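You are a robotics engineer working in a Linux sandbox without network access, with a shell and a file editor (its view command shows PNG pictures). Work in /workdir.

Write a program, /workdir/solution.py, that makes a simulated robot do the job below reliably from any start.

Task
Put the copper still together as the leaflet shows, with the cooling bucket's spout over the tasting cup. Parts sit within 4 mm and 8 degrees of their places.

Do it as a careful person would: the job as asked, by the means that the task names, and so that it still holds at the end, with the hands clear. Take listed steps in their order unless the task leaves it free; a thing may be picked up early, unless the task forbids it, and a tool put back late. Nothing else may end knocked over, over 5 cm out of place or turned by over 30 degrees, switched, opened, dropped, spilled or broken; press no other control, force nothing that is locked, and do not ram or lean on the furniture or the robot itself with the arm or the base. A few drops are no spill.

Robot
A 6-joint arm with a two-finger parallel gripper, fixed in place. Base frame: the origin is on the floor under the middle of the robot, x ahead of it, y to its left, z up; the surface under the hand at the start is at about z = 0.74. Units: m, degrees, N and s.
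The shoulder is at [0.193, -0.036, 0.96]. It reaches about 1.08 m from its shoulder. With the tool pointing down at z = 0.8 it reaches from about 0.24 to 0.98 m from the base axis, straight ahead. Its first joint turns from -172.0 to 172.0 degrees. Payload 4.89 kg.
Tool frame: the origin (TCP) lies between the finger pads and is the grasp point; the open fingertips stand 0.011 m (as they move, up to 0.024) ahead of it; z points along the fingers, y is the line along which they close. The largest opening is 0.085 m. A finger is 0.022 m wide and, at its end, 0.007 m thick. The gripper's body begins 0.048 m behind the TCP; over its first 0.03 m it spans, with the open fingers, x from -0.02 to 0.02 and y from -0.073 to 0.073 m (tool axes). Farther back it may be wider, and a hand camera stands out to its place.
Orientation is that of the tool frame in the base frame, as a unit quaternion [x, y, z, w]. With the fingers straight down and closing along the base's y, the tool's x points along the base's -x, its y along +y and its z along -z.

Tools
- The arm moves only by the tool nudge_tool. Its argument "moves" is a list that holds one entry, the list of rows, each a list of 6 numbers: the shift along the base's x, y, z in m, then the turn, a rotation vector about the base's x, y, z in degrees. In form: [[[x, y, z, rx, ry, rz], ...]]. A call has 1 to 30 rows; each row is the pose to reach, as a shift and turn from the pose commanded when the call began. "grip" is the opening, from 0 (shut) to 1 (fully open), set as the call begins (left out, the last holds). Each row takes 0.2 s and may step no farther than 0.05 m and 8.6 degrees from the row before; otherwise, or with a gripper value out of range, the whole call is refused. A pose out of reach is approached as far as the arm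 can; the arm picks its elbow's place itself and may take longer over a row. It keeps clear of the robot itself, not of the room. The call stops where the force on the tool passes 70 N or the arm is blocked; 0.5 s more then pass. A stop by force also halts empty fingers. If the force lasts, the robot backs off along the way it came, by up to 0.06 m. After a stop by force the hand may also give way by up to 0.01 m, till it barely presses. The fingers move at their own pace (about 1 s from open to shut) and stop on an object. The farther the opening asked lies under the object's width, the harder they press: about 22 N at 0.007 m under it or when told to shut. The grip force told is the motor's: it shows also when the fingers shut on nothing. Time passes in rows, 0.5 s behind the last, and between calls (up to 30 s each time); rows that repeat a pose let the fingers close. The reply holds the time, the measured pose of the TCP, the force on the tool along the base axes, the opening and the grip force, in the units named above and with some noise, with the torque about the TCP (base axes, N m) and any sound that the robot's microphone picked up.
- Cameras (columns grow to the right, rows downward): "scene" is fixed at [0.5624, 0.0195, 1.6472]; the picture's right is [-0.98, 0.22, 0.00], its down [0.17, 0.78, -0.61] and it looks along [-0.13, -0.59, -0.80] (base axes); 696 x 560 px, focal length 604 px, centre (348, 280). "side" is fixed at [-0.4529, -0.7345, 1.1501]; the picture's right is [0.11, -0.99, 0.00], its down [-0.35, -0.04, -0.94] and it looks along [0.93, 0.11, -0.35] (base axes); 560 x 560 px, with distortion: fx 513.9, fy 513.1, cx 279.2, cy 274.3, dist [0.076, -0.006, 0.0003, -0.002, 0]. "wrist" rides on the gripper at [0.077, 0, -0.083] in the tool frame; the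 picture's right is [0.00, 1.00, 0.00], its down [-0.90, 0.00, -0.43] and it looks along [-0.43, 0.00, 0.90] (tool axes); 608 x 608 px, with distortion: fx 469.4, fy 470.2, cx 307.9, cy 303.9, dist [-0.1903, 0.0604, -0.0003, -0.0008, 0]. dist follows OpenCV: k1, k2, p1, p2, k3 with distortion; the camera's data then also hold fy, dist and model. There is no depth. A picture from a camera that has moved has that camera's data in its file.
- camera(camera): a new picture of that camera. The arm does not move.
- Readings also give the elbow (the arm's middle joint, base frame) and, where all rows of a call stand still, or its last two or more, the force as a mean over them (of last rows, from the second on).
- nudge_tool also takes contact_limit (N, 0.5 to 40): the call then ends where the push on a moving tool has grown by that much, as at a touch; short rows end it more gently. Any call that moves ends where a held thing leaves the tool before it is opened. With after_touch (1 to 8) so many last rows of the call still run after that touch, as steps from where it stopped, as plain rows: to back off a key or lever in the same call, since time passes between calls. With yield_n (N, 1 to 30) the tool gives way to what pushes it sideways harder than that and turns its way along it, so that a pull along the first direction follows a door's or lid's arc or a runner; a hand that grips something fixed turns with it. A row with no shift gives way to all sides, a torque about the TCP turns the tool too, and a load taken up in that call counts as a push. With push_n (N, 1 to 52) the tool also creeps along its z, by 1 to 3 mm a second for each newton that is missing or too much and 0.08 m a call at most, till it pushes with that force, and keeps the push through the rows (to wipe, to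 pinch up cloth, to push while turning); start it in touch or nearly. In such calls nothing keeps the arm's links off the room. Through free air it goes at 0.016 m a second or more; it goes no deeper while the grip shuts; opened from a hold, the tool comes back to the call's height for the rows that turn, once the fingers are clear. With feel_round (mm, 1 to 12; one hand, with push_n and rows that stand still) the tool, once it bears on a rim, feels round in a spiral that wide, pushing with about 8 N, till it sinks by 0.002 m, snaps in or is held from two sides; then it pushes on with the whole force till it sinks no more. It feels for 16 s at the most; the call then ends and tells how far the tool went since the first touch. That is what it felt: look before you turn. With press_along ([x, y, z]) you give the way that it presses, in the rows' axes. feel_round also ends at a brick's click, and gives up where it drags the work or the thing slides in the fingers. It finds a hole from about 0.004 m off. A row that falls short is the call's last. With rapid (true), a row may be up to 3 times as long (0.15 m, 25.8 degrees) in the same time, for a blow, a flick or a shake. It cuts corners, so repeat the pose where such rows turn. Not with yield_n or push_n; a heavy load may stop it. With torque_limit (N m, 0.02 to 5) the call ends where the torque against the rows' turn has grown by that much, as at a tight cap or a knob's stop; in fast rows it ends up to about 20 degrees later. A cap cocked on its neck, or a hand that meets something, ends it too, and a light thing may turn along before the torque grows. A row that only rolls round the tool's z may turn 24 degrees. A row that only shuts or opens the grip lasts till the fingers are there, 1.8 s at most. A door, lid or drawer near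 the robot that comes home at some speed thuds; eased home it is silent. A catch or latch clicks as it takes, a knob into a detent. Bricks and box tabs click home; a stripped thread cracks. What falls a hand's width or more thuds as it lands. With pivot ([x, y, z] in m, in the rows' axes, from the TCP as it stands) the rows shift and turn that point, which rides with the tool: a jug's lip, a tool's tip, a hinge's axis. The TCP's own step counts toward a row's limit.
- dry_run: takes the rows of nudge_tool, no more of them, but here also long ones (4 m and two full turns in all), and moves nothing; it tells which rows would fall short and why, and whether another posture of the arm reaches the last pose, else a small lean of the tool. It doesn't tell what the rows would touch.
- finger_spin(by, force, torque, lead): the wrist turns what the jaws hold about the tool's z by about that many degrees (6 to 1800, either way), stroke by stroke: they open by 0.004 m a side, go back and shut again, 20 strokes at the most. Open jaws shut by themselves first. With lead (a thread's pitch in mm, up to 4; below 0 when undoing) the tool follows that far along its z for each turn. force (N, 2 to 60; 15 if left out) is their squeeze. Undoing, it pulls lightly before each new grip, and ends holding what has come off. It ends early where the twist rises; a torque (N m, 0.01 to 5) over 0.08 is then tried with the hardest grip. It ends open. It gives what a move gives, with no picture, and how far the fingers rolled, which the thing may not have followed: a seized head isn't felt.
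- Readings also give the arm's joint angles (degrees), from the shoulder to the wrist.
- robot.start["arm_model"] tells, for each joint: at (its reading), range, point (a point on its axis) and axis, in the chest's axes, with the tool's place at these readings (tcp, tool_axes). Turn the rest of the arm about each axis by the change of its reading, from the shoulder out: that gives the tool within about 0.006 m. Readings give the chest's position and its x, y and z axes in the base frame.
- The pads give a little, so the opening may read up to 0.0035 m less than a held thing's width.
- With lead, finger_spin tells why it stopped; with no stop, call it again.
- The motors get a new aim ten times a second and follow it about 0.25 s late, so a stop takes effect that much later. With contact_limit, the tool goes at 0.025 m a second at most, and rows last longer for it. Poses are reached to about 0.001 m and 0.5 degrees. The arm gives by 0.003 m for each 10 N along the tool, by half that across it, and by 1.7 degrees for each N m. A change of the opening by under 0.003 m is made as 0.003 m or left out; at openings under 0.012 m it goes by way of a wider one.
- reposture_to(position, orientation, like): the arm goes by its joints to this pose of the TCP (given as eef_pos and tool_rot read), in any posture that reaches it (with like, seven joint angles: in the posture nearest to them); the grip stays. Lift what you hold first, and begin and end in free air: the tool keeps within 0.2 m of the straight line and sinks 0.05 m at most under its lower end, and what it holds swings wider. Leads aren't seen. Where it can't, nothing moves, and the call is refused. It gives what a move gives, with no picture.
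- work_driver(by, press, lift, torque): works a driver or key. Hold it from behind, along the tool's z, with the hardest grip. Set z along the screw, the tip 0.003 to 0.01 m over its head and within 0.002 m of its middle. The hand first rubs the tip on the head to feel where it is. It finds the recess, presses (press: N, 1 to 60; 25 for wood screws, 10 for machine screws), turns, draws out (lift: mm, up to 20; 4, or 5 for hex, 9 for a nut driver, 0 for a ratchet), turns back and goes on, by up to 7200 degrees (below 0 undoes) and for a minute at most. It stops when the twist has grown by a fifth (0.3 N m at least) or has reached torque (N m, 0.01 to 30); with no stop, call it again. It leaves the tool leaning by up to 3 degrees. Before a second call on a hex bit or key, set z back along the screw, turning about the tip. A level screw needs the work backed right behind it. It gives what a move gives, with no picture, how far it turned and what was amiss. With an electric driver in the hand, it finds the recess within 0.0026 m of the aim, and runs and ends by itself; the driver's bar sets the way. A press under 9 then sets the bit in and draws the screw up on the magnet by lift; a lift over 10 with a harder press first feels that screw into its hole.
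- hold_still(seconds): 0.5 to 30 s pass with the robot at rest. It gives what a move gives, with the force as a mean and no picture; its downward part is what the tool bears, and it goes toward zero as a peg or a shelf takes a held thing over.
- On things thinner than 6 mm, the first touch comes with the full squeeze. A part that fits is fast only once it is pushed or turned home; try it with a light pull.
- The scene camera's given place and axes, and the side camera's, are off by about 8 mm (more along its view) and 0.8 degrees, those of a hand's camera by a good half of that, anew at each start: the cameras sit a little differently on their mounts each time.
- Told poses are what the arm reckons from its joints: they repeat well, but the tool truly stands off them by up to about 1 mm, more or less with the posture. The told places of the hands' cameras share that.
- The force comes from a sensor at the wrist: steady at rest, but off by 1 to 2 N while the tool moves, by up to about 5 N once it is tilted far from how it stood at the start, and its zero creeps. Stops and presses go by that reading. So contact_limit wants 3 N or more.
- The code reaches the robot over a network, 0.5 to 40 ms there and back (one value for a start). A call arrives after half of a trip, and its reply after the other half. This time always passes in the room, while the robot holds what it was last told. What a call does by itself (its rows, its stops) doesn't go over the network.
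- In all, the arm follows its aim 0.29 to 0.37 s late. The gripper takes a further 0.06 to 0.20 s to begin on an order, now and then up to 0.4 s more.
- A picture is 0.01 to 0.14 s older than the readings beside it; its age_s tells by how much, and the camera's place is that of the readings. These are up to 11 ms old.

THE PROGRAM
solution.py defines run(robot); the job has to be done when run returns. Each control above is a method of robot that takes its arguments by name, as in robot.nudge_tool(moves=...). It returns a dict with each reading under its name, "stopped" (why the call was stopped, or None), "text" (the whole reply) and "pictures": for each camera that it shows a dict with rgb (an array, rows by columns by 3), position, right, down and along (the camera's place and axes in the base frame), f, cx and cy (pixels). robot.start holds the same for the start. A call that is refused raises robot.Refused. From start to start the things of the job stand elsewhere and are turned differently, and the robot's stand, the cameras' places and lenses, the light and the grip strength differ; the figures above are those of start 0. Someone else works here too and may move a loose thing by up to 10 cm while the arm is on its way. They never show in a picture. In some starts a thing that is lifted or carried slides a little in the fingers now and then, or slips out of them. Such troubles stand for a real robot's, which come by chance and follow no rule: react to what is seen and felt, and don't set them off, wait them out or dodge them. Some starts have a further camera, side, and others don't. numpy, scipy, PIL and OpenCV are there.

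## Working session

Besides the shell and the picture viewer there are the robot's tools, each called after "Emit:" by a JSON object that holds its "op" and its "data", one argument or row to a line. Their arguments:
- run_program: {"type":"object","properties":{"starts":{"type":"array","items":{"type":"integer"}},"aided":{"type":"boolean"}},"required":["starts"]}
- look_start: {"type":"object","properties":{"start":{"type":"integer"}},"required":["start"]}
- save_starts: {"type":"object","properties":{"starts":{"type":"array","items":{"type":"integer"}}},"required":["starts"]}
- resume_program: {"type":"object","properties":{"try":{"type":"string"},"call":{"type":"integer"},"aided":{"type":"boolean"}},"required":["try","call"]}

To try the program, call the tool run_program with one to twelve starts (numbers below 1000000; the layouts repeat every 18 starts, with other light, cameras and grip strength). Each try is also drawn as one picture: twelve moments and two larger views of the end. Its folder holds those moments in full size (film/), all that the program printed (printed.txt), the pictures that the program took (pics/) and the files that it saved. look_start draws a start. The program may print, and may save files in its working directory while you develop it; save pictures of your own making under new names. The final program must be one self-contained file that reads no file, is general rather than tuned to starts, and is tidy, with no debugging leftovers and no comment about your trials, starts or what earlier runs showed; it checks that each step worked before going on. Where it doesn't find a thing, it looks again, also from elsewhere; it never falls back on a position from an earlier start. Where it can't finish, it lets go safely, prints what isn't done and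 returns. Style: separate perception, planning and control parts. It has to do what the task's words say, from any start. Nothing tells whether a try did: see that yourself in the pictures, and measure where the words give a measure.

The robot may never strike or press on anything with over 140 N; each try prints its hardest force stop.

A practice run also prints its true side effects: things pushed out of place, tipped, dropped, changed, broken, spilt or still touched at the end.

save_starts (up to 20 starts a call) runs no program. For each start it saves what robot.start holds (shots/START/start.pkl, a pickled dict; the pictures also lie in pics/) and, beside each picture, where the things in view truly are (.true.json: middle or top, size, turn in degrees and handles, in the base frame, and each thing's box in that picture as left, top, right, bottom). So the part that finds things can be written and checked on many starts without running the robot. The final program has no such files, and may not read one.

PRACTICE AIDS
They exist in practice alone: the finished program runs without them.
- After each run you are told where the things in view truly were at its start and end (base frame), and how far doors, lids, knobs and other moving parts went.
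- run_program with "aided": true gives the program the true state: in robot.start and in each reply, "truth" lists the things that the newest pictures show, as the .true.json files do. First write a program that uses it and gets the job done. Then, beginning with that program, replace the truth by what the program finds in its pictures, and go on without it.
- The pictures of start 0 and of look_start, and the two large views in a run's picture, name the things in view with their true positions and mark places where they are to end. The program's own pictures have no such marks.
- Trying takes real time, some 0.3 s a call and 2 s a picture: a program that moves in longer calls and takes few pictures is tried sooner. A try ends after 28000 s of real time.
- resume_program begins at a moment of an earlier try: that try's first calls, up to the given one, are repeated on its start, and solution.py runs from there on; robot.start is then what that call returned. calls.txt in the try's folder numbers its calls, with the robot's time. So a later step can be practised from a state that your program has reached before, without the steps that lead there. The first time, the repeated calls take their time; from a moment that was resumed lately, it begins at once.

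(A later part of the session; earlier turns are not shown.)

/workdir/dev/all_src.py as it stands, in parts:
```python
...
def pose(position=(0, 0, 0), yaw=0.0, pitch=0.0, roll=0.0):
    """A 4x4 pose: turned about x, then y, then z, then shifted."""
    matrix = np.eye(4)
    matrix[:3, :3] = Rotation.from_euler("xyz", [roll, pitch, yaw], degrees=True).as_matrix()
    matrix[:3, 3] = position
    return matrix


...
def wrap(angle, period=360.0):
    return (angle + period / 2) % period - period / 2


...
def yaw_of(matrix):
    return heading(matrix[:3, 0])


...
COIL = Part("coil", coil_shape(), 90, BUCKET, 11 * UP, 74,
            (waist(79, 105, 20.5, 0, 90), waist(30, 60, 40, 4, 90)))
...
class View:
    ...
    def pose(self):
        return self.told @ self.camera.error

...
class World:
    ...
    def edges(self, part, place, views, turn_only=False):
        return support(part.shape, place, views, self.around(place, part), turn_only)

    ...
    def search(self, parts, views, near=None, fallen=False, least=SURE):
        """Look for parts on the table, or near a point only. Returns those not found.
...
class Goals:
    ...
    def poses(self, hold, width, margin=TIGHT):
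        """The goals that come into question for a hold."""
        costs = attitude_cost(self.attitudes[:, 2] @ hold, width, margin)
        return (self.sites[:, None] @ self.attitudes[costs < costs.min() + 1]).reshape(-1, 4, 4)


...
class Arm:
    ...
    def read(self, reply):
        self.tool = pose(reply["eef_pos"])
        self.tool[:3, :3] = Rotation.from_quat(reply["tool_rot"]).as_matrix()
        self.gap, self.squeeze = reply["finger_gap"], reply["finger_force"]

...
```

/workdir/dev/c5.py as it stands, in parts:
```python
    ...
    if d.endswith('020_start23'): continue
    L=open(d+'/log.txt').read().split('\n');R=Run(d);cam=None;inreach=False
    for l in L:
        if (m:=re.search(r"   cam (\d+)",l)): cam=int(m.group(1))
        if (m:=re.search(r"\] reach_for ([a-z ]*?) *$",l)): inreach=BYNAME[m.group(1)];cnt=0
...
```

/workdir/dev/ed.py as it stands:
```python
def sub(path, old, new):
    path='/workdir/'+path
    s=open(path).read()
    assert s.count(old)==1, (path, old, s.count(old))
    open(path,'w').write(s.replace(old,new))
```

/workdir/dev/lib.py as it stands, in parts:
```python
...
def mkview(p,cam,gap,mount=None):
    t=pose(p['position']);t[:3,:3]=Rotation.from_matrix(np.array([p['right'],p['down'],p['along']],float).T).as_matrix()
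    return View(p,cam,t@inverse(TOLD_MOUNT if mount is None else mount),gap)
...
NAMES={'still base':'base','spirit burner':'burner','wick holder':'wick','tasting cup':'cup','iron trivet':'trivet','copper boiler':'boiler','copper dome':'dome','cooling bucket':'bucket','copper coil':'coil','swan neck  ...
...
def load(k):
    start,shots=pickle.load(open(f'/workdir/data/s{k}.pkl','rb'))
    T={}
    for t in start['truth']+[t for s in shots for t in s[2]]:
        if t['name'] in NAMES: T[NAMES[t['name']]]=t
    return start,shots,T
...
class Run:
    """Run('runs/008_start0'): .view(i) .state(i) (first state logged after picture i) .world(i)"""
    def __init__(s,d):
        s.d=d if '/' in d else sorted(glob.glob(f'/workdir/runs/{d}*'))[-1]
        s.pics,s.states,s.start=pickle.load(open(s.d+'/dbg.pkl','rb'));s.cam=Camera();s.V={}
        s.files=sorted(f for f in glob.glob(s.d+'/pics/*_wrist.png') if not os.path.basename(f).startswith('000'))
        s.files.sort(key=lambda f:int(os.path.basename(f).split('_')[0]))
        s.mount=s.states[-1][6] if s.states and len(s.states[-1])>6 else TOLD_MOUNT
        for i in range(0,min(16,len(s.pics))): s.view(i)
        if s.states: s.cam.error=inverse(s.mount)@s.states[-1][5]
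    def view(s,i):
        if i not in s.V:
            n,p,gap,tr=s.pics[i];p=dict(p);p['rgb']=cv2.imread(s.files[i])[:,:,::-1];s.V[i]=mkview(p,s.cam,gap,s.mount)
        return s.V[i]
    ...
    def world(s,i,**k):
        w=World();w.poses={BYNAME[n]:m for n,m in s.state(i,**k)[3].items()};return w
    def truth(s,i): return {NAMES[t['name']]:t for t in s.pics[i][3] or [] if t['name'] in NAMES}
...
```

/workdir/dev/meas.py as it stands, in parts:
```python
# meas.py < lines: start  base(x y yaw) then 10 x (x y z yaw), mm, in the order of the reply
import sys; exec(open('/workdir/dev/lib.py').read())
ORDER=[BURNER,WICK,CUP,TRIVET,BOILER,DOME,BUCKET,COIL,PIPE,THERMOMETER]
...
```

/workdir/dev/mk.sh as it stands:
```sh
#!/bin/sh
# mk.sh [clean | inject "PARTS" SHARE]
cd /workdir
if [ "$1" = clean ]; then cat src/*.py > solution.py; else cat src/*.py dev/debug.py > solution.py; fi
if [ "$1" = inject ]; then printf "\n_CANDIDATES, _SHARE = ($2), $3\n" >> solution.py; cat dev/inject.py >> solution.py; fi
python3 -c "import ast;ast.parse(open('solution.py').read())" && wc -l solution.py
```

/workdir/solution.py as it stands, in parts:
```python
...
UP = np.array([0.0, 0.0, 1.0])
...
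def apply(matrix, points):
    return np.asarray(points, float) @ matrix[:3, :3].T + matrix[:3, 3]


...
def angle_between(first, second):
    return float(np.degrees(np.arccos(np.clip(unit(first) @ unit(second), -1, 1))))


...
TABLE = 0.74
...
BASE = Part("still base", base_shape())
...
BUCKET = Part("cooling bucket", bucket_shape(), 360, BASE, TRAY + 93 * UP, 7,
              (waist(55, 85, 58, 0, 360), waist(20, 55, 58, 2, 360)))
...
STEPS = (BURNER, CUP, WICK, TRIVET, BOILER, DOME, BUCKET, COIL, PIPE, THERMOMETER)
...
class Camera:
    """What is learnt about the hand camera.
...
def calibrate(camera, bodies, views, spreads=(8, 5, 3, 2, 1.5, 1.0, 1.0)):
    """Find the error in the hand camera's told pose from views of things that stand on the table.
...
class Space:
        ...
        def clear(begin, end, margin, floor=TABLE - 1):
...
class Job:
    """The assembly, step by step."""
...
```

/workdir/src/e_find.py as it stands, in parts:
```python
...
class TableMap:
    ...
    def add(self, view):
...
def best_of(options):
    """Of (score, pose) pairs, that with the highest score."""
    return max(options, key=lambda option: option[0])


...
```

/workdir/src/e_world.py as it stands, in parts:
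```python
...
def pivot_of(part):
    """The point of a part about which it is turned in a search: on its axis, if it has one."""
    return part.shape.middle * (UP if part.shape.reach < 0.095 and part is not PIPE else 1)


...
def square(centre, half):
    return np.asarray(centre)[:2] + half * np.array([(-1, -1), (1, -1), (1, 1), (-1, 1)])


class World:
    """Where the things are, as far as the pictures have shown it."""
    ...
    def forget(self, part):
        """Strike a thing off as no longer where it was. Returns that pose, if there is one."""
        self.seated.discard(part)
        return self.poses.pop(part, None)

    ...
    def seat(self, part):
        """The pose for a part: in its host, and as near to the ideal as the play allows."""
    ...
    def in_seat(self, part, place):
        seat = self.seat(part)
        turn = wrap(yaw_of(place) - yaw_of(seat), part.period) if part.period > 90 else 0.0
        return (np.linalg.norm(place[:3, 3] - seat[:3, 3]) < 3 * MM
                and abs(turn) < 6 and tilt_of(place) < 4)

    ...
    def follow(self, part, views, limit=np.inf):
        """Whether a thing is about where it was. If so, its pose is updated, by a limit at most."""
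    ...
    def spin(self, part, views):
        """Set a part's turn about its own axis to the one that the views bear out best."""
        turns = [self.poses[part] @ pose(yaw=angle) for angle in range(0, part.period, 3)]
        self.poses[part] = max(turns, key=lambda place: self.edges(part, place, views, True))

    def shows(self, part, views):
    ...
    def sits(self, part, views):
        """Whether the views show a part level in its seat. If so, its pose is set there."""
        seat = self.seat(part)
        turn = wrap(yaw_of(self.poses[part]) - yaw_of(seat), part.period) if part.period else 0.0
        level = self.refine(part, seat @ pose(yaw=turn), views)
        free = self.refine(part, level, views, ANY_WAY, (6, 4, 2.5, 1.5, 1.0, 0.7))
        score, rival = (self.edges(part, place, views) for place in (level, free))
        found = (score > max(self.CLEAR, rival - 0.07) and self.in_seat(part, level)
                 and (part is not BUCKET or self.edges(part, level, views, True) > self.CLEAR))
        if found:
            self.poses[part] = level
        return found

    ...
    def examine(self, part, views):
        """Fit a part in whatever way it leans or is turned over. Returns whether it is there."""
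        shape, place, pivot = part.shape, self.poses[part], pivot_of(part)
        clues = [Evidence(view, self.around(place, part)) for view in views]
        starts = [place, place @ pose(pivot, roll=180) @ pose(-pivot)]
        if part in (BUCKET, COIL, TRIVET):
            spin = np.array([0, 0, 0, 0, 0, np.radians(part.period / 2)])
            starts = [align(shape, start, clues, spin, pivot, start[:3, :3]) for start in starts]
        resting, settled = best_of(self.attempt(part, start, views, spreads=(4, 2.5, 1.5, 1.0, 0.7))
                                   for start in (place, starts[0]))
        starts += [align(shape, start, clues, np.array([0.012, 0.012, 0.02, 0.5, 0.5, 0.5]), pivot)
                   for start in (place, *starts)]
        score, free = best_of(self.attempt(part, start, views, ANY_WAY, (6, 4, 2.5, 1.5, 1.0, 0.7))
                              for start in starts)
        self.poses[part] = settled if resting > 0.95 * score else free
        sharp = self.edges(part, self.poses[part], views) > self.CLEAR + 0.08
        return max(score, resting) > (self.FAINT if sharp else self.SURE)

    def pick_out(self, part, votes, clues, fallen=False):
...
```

View /workdir/dev/o.png

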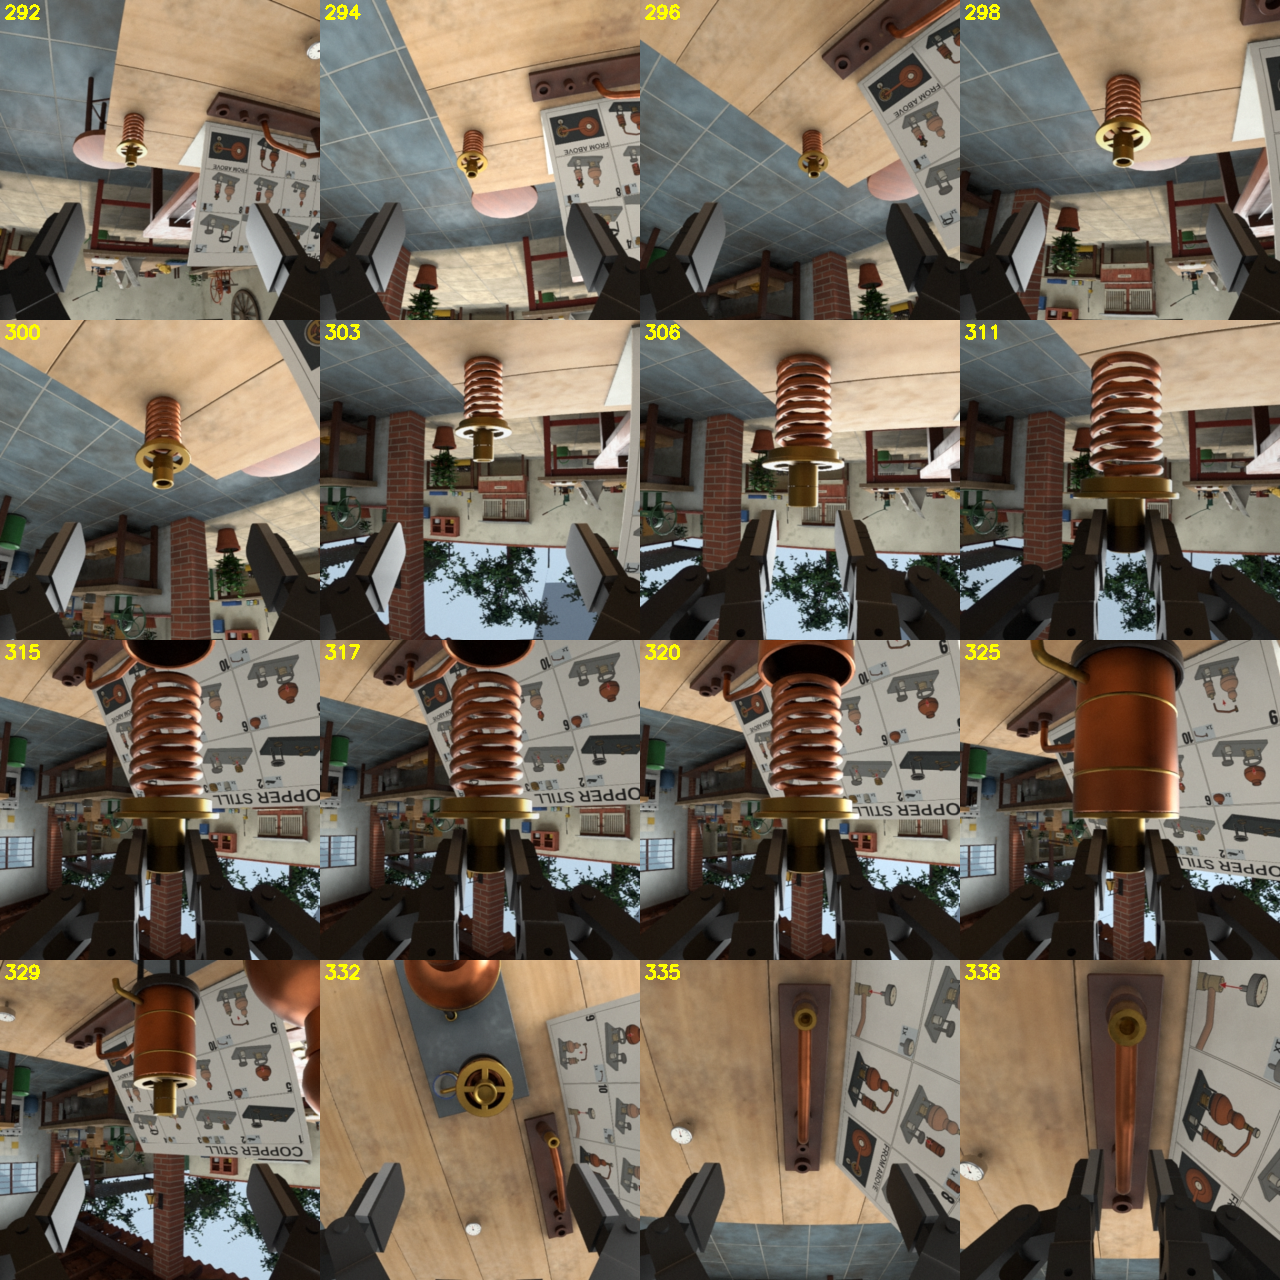

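```bash
cd /workdir && cat > dev/coil1.py <<'E'
exec(open('/workdir/dev/lib.py').read())
import re
END={200:-39,201:26,202:8,203:-168,204:-127,205:-76,206:-8,207:116,208:39,209:-180,210:-128,211:-41,212:56}
def scan(w,pl,V,true):
    A=np.arange(0,90,3);s=np.array([w.edges(COIL,pl@pose(yaw=a),V,True) for a in A]);e=wrap(yaw_of(pl)+A-true,90)
    return f'best{e[s.argmax()]:+5.1f} s{s.max():.2f} now{e[0]:+5.1f} s{s[0]:.2f} far{s[np.abs(e)>8].max():.2f}'
for d in sorted(glob.glob('/workdir/runs/02[678]_*'))[int(sys.argv[1])::2]:
    r=Run(d);k=int(d.split('start')[1]);L=open(d+'/log.txt').read().split('\n')
    def cams(i,stop):
        o=[]
        for l in L[i+1:]:
            if re.search(stop,l): break
            if m:=re.search(r'cam (\d+)',l): o.append(int(m[1]))
        return o
    C=cams([i for i,l in enumerate(L) if l.endswith('confirm coil')][-1],'confirm coil =>')
    F=cams([i for i,l in enumerate(L) if re.search(r'\] check_still $',l)][-1],'zzz')[:4]
    true=END.get(k) if k in END else [r.truth(i)[COIL]['yaw'] for i in F+C if COIL in r.truth(i)][0]
    w=r.world(C[-1],last=True);w2=r.world(F[-1],last=True)
    print(k,len(C),'confirm',scan(w,w.poses[COIL],[r.view(i) for i in C],true),'| end',scan(w2,w2.poses[COIL],[r.view(i) for i in F],true),flush=True)
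E
(python3 dev/coil1.py 0 > /tmp/c0.txt 2>&1 &); python3 dev/coil1.py 1 > /tmp/c1.txt 2>&1; sleep 8; cat /tmp/c0.txt /tmp/c1.txt | sort
```

```text
                                     ~~~~~~~~~~~~~~~~~~~~~~~~~~~~~~~~~~~~~~~~~~~~~~~~~~~~~~~~~~~~^^^
                                     ~~~~~~~~~~~~~~~~~~~~~~~~~~~~~~~~~~~~~~~~~~~~~~~~~~~~~~~~~~~~^^^
    true=END.get(k) if k in END else [r.truth(i)[COIL]['yaw'] for i in F+C if COIL in r.truth(i)][0]
    true=END.get(k) if k in END else [r.truth(i)[COIL]['yaw'] for i in F+C if COIL in r.truth(i)][0]
  File "/workdir/dev/coil1.py", line 17, in <module>
  File "/workdir/dev/coil1.py", line 17, in <module>
IndexError: list index out of range
IndexError: list index out of range
Traceback (most recent call last):
Traceback (most recent call last):
```

```bash
cd /workdir && python3 - <<'E'
exec(open('/workdir/dev/lib.py').read())
print(NAMES.keys())
r=Run('026_start112');print(len(r.pics),[ (i,len(r.pics[i][3] or [])) for i in range(len(r.pics)-12,len(r.pics))]);print([ (p.name if hasattr(p,'name') else p) for p in r.truth(len(r.pics)-1)])
E
tail -22 runs/026_start112/log.txt | cut -c1-170
```

```text
dict_keys(['still base', 'spirit burner', 'wick holder', 'tasting cup', 'iron trivet', 'copper boiler', 'copper dome', 'cooling bucket', 'copper coil', 'swan neck pipe', 'thermometer', 'pipe stand', 'leaflet'])
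116 [(104, 13), (105, 13), (106, 11), (107, 11), (108, 11), (109, 11), (110, 11), (111, 11), (112, 11), (113, 11), (114, 11), (115, 11)]
['base', 'burner', 'wick', 'cup', 'trivet', 'boiler', 'dome', 'bucket', 'coil', 'pipe', 'thermometer']
[341 t782 c111]     nudge 21 [13.1, 8.8, 7.2, -21.7, -2.2, -68.5] {} -> [0.5674, -0.0964, 1.1391] F [-1.2, -0.3, 1.5] M [0.08, -0.19, 0.04] g 0.0848 0.0 
[342 t782 c111]    cam 111
[342 t782 c112] follow still base  => True 0.7958686982094797 still ba (608.5,-115.2,740.0 y8.4 t0.0) err[1.5, -1.9, -0.0] truth(y8.0 t0 z[0.74, 0.84])
[342 t782 c112] confirm thermometer => True thermome (542.6,-112.4,994.0 y8.4 t0.0) err[0.6, -0.4, 0.1] truth(y106.0 t0 z[0.994, 1.024]) seat (542.9,-113.0,994.0 y8.4 t0.
[342 t782 c112] check_still 
[343 t788 c112]     nudge 23 [12.4, -19.3, -9.8, 25.2, 5.3, 76.2] {} -> [0.5797, -0.1155, 1.1291] F [-0.9, 0.2, 1.1] M [-0.03, -0.12, 0.02] g 0.0848 0.1 
[344 t794 c112]     nudge 23 [13.0, -22.3, -6.2, 17.3, -2.8, 78.9] {} -> [0.5928, -0.1378, 1.1231] F [-0.4, -0.1, 0.6] M [0.02, -0.03, 0.01] g 0.0848 0.1 
[345 t799 c112]     nudge 23 [12.8, -24.7, -2.3, 7.8, -9.6, 80.0] {} -> [0.6057, -0.1627, 1.1208] F [-0.7, 0.1, -0.2] M [-0.03, -0.07, -0.01] g 0.0848 0.0 
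[346 t799 c112]    cam 112
[347 t804 c112]     nudge 21 [-10.8, 49.6, -0.7, -3.5, 2.8, -74.9] {} -> [0.5945, -0.1129, 1.12] F [-0.5, -0.9, 0.0] M [0.12, -0.05, 0.01] g 0.0848 0.1 
[348 t809 c112]     nudge 21 [-14.9, 45.6, 0.8, -2.0, -4.0, -75.3] {} -> [0.58, -0.0673, 1.1204] F [-0.2, -0.6, 0.2] M [0.09, -0.01, 0.01] g 0.0848 0.1 
[349 t809 c112]    cam 113
[350 t813 c112]     nudge 14 [25.2, 71.8, -21.7, -14.8, -4.2, -29.4] {} -> [0.6053, 0.0044, 1.0988] F [-1.4, -0.5, 1.3] M [0.17, -0.15, 0.1] g 0.0848 0.0 
[351 t813 c112]    cam 114
[352 t816 c112]     nudge 13 [25.4, -71.5, 21.8, 14.6, -3.7, -30.2] {} -> [0.6307, -0.0668, 1.1206] F [-0.8, -0.1, -0.1] M [0.02, -0.08, 0.04] g 0.0848 0.0 
[353 t816 c112]    cam 115
[353 t816 c114] follow still base  => True 0.7893883020988429 still ba (608.1,-114.5,740.0 y8.2 t0.0) err[1.1, -1.2, -0.0] truth(y8.0 t0 z[0.74, 0.84])
[353 t816 c119] seat  => True
[353 t816 c119] unload 
[353 t816 c119] stand_clear 
[354 t829 c119]     nudge 27 [-233.6, -59.0, -10.5, 5.6, 1.7, 99.6] {} -> [0.3975, -0.1262, 1.11] F [-0.3, -0.4, 0.0] M [0.07, -0.03, 0.01] g 0.0848 0.1 
[354 t829 c119] END
```

```bash
cd /workdir && sed -i "s/\[r.truth(i)\[COIL\]\['yaw'\] for i in F+C if COIL in r.truth(i)\]/[r.truth(i)['coil']['yaw'] for i in F+C if 'coil' in r.truth(i)]/" dev/coil1.py && python3 dev/coil1.py 0 > /tmp/c0.txt 2>&1 & cd /workdir; sleep 1; python3 dev/coil1.py 1 > /tmp/c1.txt 2>&1; wait; cat /tmp/c0.txt /tmp/c1.txt | sort
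```

```text
112 2 confirm best +0.1 s0.61 now +0.1 s0.61 far0.29 | end best -0.1 s0.61 now -0.1 s0.61 far0.32
113 2 confirm best -0.4 s0.63 now -0.4 s0.63 far0.29 | end best -0.5 s0.62 now -0.5 s0.62 far0.37
114 2 confirm best +0.5 s0.61 now +0.5 s0.61 far0.29 | end best +0.4 s0.63 now +0.4 s0.63 far0.36
115 2 confirm best -0.2 s0.65 now -0.2 s0.65 far0.31 | end best -0.3 s0.61 now -0.3 s0.61 far0.40
116 2 confirm best +0.2 s0.65 now +0.2 s0.65 far0.30 | end best +0.2 s0.61 now +0.2 s0.61 far0.40
117 2 confirm best +0.1 s0.62 now +0.1 s0.62 far0.28 | end best -0.1 s0.67 now -0.1 s0.67 far0.36
118 2 confirm best +1.3 s0.62 now +1.3 s0.62 far0.34 | end best +0.5 s0.61 now +0.5 s0.61 far0.38
119 2 confirm best +0.4 s0.62 now +0.4 s0.62 far0.33 | end best +0.3 s0.61 now +0.3 s0.61 far0.38
120 2 confirm best +0.2 s0.63 now +0.2 s0.63 far0.27 | end best +0.3 s0.58 now +0.3 s0.58 far0.31
121 2 confirm best +0.5 s0.61 now +0.5 s0.61 far0.29 | end best +0.1 s0.64 now +0.1 s0.64 far0.40
122 2 confirm best +0.5 s0.66 now +0.5 s0.66 far0.32 | end best +0.3 s0.65 now +0.3 s0.65 far0.38
123 2 confirm best +0.1 s0.65 now +0.1 s0.65 far0.29 | end best -0.5 s0.64 now -0.5 s0.64 far0.41
200 2 confirm best -0.5 s0.61 now -0.5 s0.61 far0.33 | end best -0.9 s0.61 now -0.9 s0.61 far0.39
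201 2 confirm best +0.2 s0.67 now +0.2 s0.67 far0.33 | end best +0.3 s0.63 now +0.3 s0.63 far0.44
202 2 confirm best +0.0 s0.65 now +0.0 s0.65 far0.27 | end best +0.2 s0.63 now +0.2 s0.63 far0.42
203 2 confirm best -0.5 s0.65 now -0.5 s0.65 far0.32 | end best -0.4 s0.65 now -0.4 s0.65 far0.41
204 2 confirm best +0.6 s0.63 now +0.6 s0.63 far0.32 | end best +0.4 s0.65 now +0.4 s0.65 far0.38
205 2 confirm best -0.9 s0.63 now -0.9 s0.63 far0.34 | end best -0.5 s0.64 now -0.5 s0.64 far0.42
206 2 confirm best +0.9 s0.65 now +0.9 s0.65 far0.30 | end best +0.5 s0.61 now +0.5 s0.61 far0.36
207 2 confirm best +0.0 s0.65 now +0.0 s0.65 far0.28 | end best -0.2 s0.65 now -0.2 s0.65 far0.37
208 2 confirm best -0.3 s0.59 now -0.3 s0.59 far0.30 | end best -0.6 s0.58 now -0.6 s0.58 far0.37
209 2 confirm best +0.0 s0.65 now +0.0 s0.65 far0.30 | end best +0.5 s0.61 now +0.5 s0.61 far0.38
210 2 confirm best +0.5 s0.63 now +0.5 s0.63 far0.33 | end best +0.1 s0.61 now +0.1 s0.61 far0.38
211 2 confirm best -0.4 s0.61 now -0.4 s0.61 far0.32 | end best -0.2 s0.61 now -0.2 s0.61 far0.39
212 2 confirm best +0.3 s0.65 now +0.3 s0.65 far0.32 | end best +0.2 s0.63 now +0.2 s0.63 far0.35
```

```bash
cd /workdir && cp solution.py /tmp/solution_1b38ad3c.py && cp -r src /tmp/src_bak6 && python3 - <<'E'
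exec(open('/workdir/dev/ed.py').read())
sub('src/e_world.py','''part.period) if part.period > 90 else 0.0''','''part.period) if part.period else 0.0''')
sub('src/e_world.py','''        """Set a part's turn about its own axis to the one that the views bear out best."""
        turns = [self.poses[part] @ pose(yaw=angle) for angle in range(0, part.period, 3)]
        self.poses[part] = max(turns, key=lambda place: self.edges(part, place, views, True))
''','''        """Set a part's turn about its own axis to what the views show, if they show it clearly."""
        turns = [self.poses[part] @ pose(yaw=angle) for angle in range(0, part.period, 3)]
        score, place = best_of((self.edges(part, turn, views, True), turn) for turn in turns)
        if score > self.CLEAR:
            self.poses[part] = place
''')
sub('src/e_world.py','''        found = (score > max(self.CLEAR, rival - 0.07) and self.in_seat(part, level)
                 and (part is not BUCKET or self.edges(part, level, views, True) > self.CLEAR))
''','''        aligned = part not in (BUCKET, COIL) or self.edges(part, level, views, True) > self.CLEAR
        found = aligned and score > max(self.CLEAR, rival - 0.07) and self.in_seat(part, level)
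''')
sub('src/e_world.py','''        self.poses[part] = settled if resting > 0.95 * score else free
''','''        self.poses[part] = settled if resting > 0.95 * score else free
        if part is COIL:
            self.spin(part, views)
''')
s=open('src/e_find.py').read().rstrip('\n')+'\n\n\n';open('src/e_find.py','w').write(s)
E
cat > dev/coil2.py <<'E'
exec(open('/workdir/dev/lib.py').read())
d='/workdir/runs/029_start217/pics/';cam=Camera()
def V(k,gap=0.085):
    p=json.load(open(f'{d}{k:03d}_wrist.json'));p['rgb']=cv2.imread(f'{d}{k:03d}_wrist.png')[:,:,::-1];return mkview(p,cam,gap)
ks=sorted(int(os.path.basename(f)[:3]) for f in glob.glob(d+'*_wrist.png'))
S=[V(k) for k in ks if 0<k<=68]
w=World();b=pose((0.646,-0.509,TABLE),-135);w.poses[BASE],=calibrate(cam,[(BASE.shape,b)],S,(12,8,5,3,2,1.5,1,1))
for p in STEPS[:7]: w.poses[p]=w.seat(p);w.seated.add(p)
off=lambda: round(wrap(yaw_of(w.poses[COIL])-yaw_of(w.poses[BASE]),90),1)
C=[V(329),V(332)];w.follow(BASE,C);w.poses[COIL]=w.seat(COIL)
print('seated: sits',w.sits(COIL,C),'examine',w.examine(COIL,C),'turn',off(),'in_seat',w.in_seat(COIL,w.poses[COIL]))
w.forget(COIL);w.table.outline=square((0.33,-0.97),0.3).astype(np.float32);far=[V(k) for k in (292,294,296)];near=[V(k) for k in (296,298,300)]
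print(w.search([COIL],far,(0.33,-0.97),fallen=True,least=0.2),np.round(w.poses[COIL][:3,3],3),round(yaw_of(w.poses[COIL])%90,1))
print('examine',w.examine(COIL,near),round(yaw_of(w.poses[COIL])%90,1))
for k,g in ((303,0.085),(306,0.0325)):
    v=[V(k,g)];w.follow(COIL,v);pl=w.poses[COIL];A=np.arange(0,90,3);s=np.array([w.edges(COIL,pl@pose(yaw=a),v,True) for a in A])
    print(k,'known',round(yaw_of(pl)%90,1),round(s[0],2),'best',round((yaw_of(pl)+A[s.argmax()])%90,1),round(s.max(),2))
E
python3 dev/coil2.py; cat dev/inject.py
```

```text
seated: sits False examine True turn -15.1 in_seat False
[] [ 0.36  -1.047  0.74 ] 57.7
examine True 56.1
303 known 56.0 0.47 best 74.0 0.48
306 known 55.9 0.46 best 70.9 0.55

# ---- DEV ONLY: let parts fall on purpose, to practise the recovery ----
_RNG = np.random.default_rng()
_DROP = {p for p in _CANDIDATES if _RNG.uniform() < _SHARE}
_take = Job.take
def _take2(self, part, hold, width):
    _take(self, part, hold, width)
    if part not in _DROP: return
    _DROP.discard(part)
    arm = self.arm; goal = self.planner.choose_seat(self.load, arm.tool)
    if goal is not None and _RNG.uniform() < 0.7:
        r = self.route(shifted(goal, hover_over(part) * UP) @ self.load.hold)
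        arm.travel([r[0], r[1], r[1] + _RNG.uniform() ** 2 * (r[2] - r[1])])
    _log('INJECT', part.name, _p(self.load.place(arm.tool)))
    print('inject', part.name, np.round(self.load.place(arm.tool)[:3, 3], 3))
    side = direction(_RNG.uniform(0, 360)) * 0.012
    arm.run([shifted(arm.tool, side * k) for k in (0.3, 1, 2, 3, 3)], grip=min(1, (width + 0.008) / OPEN))
    arm.grip(width - 15 * MM)
    raise Mishap('injected')
Job.take = _take2
```

```bash
cd /workdir && python3 - <<'E'
exec(open('/workdir/dev/ed.py').read())
sub('src/e_world.py','''        """Set a part's turn about its own axis to what the views show, if they show it clearly."""
        turns = [self.poses[part] @ pose(yaw=angle) for angle in range(0, part.period, 3)]
        score, place = best_of((self.edges(part, turn, views, True), turn) for turn in turns)
''','''        """Set a part's turn about its own axis to what views of its top show clearly, if any do."""
        known = self.poses[part]
        top = apply(known, 2 * pivot_of(part))
        views = [view for view in views if angle_between(view.eye - top, known[:3, 2]) < 60]
        turns = [known @ pose(yaw=angle) for angle in range(0, part.period, 3)]
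        score, place = best_of((self.edges(part, turn, views, True), turn) for turn in turns)
''')
E
cat >> dev/coil2.py <<'E'
    w.spin(COIL,v);print('   after spin',round(yaw_of(w.poses[COIL])%90,1),'view angle',round(angle_between(v[0].eye-apply(pl,2*pivot_of(COIL)),UP)))
E
python3 dev/coil2.py && sh dev/mk.sh && cat >> solution.py <<'E'

# ---- DEV ONLY: misjudge the coil's turn once ----
_reach = Job.reach_for; _ONCE = [True]
def _reach2(self, part, hold, width):
    _reach(self, part, hold, width)
    if part is COIL and _ONCE:
        _ONCE.clear(); self.world.poses[part] = self.world.poses[part] @ pose(yaw=20); print('wrong turn put in')
Job.reach_for = _reach2
E
```

```text
seated: sits False examine True turn -15.1 in_seat False
[] [ 0.36  -1.047  0.74 ] 57.7
examine True 56.1
303 known 56.0 0.47 best 74.0 0.48
   after spin 56.0 view angle 82
306 known 55.9 0.46 best 70.9 0.55
   after spin 55.9 view angle 92
2429 solution.py
```

Emit:
{"op": "run_program", "data": {
  "starts": [217,225],
  "aided": true
}}

```text
start 217: the program ran to its end; ended at 921 s after 399 calls; force stops 0; side effects: none; picture: runs/030_start217/film.png
truly, at the start (base frame, m): still base middle [0.646, -0.509, 0.79], turned -135.0 degrees; spirit burner middle [0.971, -0.315, 0.754], turned 34.0 degrees; wick holder middle [0.232, -0.775, 0.754], turned -23.0 degrees; tasting cup middle [0.425, -0.746, 0.76], turned 37.0 degrees; iron trivet middle [0.717, -0.264, 0.775], turned 107.0 degrees; copper boiler middle [0.878, -0.41, 0.79], turned -112.0 degrees; copper dome middle [0.806, -0.143, 0.778], turned 177.0 degrees; cooling bucket middle [0.34, -0.582, 0.782], turned 163.0 degrees; copper coil middle [0.339, -0.971, 0.792], turned 144.0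 degrees; swan neck pipe middle [0.519, -0.764, 0.792], turned -135.0 degrees; thermometer middle [0.328, -0.71, 0.755], turned -154.0 degrees
truly, at the end (base frame, m): still base middle [0.646, -0.509, 0.79], turned -135.0 degrees; spirit burner middle [0.701, -0.472, 0.774], turned 38.0 degrees; wick holder middle [0.702, -0.472, 0.792], turned -13.0 degrees; tasting cup middle [0.556, -0.533, 0.78], turned 71.0 degrees; iron trivet middle [0.697, -0.472, 0.795], turned 104.0 degrees; copper boiler middle [0.701, -0.472, 0.872], turned -122.0 degrees; copper dome middle [0.7, -0.472, 0.946], turned 174.0 degrees; cooling bucket middle [0.586, -0.563, 0.875], turned -135.0 degrees; copper coil middle [0.597, -0.574, 0.896], turned 135.0 degrees; swan neck pipe middle [0.648, -0.522, 0.975], turned -135.0 degrees; thermometer middle [0.7, -0.472, 1.009], turned -165.0 degrees
truly, parts that move: sixth red game bead slides from 0 (shut) to 228 (open) mm: 0 at the start, 0 to 0 on the way, 0 at the end; fifth red game bead slides from 0 (shut) to 228 (open) mm: 0 at the start, 0 to 0 on the way, 0 at the end; fourth cream game bead slides from 0 (shut) to 228 (open) mm: 0 at the start, 0 to 0 on the way, 0 at the end
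Step 5: the boiler wasn't there.
wrong turn put in
The still is assembled.

start 225: the program ran to its end; ended at 911 s after 391 calls; force stops 0; side effects: none; picture: runs/030_start225/film.png
truly, at the start (base frame, m): still base middle [0.602, 0.245, 0.79], turned -155.0 degrees; spirit burner middle [0.757, 0.602, 0.754], turned 4.0 degrees; wick holder middle [0.733, -0.191, 0.766], turned 79.0 degrees; tasting cup middle [0.615, 0.011, 0.76], turned 80.0 degrees; iron trivet middle [0.54, 0.478, 0.775], turned -36.0 degrees; copper boiler middle [0.876, 0.361, 0.79], turned 73.0 degrees; copper dome middle [0.714, 0.468, 0.778], turned 143.0 degrees; cooling bucket middle [0.511, 0.001, 0.782], turned -68.0 degrees; copper coil middle [0.552, -0.213, 0.792], turned 98.0 degrees; swan neck pipe middle [0.729, -0.056, 0.792], turned -100.0 degrees; thermometer middle [0.808, 0.127, 0.755], turned 78.0 degrees
truly, at the end (base frame, m): still base middle [0.602, 0.245, 0.79], turned -155.0 degrees; spirit burner middle [0.666, 0.262, 0.774], turned 15.0 degrees; wick holder middle [0.666, 0.262, 0.792], turned 73.0 degrees; tasting cup middle [0.511, 0.252, 0.78], turned 21.0 degrees; iron trivet middle [0.668, 0.265, 0.795], turned -34.0 degrees; copper boiler middle [0.666, 0.262, 0.872], turned 69.0 degrees; copper dome middle [0.666, 0.261, 0.946], turned 144.0 degrees; cooling bucket middle [0.528, 0.215, 0.875], turned -155.0 degrees; copper coil middle [0.535, 0.199, 0.896], turned 115.0 degrees; swan neck pipe middle [0.601, 0.23, 0.975], turned -154.0 degrees; thermometer middle [0.666, 0.261, 1.009], turned 48.0 degrees
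truly, parts that move: sixth cream game bead slides from 0 (shut) to 228 (open) mm: 0 at the start, 0 to 0 on the way, 0 at the end; sixth red game bead slides from 0 (shut) to 228 (open) mm: 0 at the start, 0 to 0 on the way, 0 at the end; fifth red game bead slides from 0 (shut) to 228 (open) mm: 0 at the start, 0 to 0 on the way, 0 at the end; fifth cream game bead slides from 0 (shut) to 228 (open) mm: 0 at the start, 0 to 0 on the way, 0 at the end
wrong turn put in
The still is assembled.
```

```bash
cd /workdir && for s in 217 225; do echo == $s; grep -E "choose_hold coil|confirm coil =>|examine coil|raised" runs/030_start$s/log.txt | cut -c1-150; done
sh dev/mk.sh clean && md5sum solution.py && diff /tmp/solution_1b38ad3c.py solution.py; awk 'length>100' solution.py | wc -l; grep -cEi "truth|pickle|open\(|DEV ONLY|_log" solution.py
```

```text
== 217
[174 t412 c79] reach_for raised Mishap("the boiler wasn't there") 
[174 t412 c79] take raised Mishap("the boiler wasn't there") 
[174 t412 c79] fetch raised Mishap("the boiler wasn't there") 
[259 t575 c92] choose_hold coil => coil w20 tool (336.8,-961.8,846.6 y113.4 t150.0) part (340.2,-969.5,740.0 y53.4 t0.0)
[294 t664 c103] examine coil  => True 0.7508269032123136 coil (596.9,-574.3,843.9 y24.8 t0.2) err[-0.3, 0.9, 0.5] truth(y115.0 t0 z[0.844, 0.949])
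[294 t664 c103] confirm coil => False coil (596.9,-574.3,843.9 y24.8 t0.2) err[-0.3, 0.9, 0.5] truth(y115.0 t0 z[0.844, 0.949]) seat (597.2,-572.9,844
[304 t700 c108] choose_hold coil => coil w20 tool (596.7,-574.0,952.7 y114.8 t179.8) part (596.9,-574.3,843.9 y24.8 t0.2)
[333 t771 c113] confirm coil => True coil (597.7,-574.2,844.0 y-134.6 t0.0) err[-0.3, 0.8, 0.6] truth(y135.0 t0 z[0.844, 0.949]) seat (596.9,-572.9,84
== 225
[249 t558 c74] choose_hold coil => coil w20 tool (552.2,-213.1,845.8 y158.4 t180.0) part (552.2,-213.1,740.0 y98.4 t0.0)
[283 t643 c85] examine coil  => True 0.8153701551667101 coil (535.2,199.2,844.6 y94.6 t0.2) err[0.2, -0.1, 1.2] truth(y95.0 t0 z[0.844, 0.949])
[283 t643 c85] confirm coil => False coil (535.2,199.2,844.6 y94.6 t0.2) err[0.2, -0.1, 1.2] truth(y95.0 t0 z[0.844, 0.949]) seat (535.1,199.6,844.0 y
[293 t680 c91] choose_hold coil => coil w20 tool (535.2,198.7,953.4 y-175.4 t179.8) part (535.2,199.2,844.6 y94.6 t0.2)
[321 t744 c96] confirm coil => True coil (535.2,199.3,844.0 y-154.9 t0.0) err[0.2, 0.3, 0.6] truth(y115.0 t0 z[0.844, 0.949]) seat (534.9,199.3,844.0 
2334 solution.py
1e6e1a9feaebe851b6852320f0ed80b4  solution.py
1054a1055,1056
> 
> 
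1161c1163
<         turn = wrap(yaw_of(place) - yaw_of(seat), part.period) if part.period > 90 else 0.0
---
>         turn = wrap(yaw_of(place) - yaw_of(seat), part.period) if part.period else 0.0
1189,1191c1191,1198
<         """Set a part's turn about its own axis to the one that the views bear out best."""
<         turns = [self.poses[part] @ pose(yaw=angle) for angle in range(0, part.period, 3)]
<         self.poses[part] = max(turns, key=lambda place: self.edges(part, place, views, True))
---
>         """Set a part's turn about its own axis to what views of its top show clearly, if any do."""
>         known = self.poses[part]
>         top = apply(known, 2 * pivot_of(part))
>         views = [view for view in views if angle_between(view.eye - top, known[:3, 2]) < 60]
>         turns = [known @ pose(yaw=angle) for angle in range(0, part.period, 3)]
>         score, place = best_of((self.edges(part, turn, views, True), turn) for turn in turns)
>         if score > self.CLEAR:
>             self.poses[part] = place
1215,1216c1222,1223
<         found = (score > max(self.CLEAR, rival - 0.07) and self.in_seat(part, level)
<                  and (part is not BUCKET or self.edges(part, level, views, True) > self.CLEAR))
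---
>         aligned = part not in (BUCKET, COIL) or self.edges(part, level, views, True) > self.CLEAR
>         found = aligned and score > max(self.CLEAR, rival - 0.07) and self.in_seat(part, level)
1241a1249,1250
>         if part is COIL:
>             self.spin(part, views)
0
0
```

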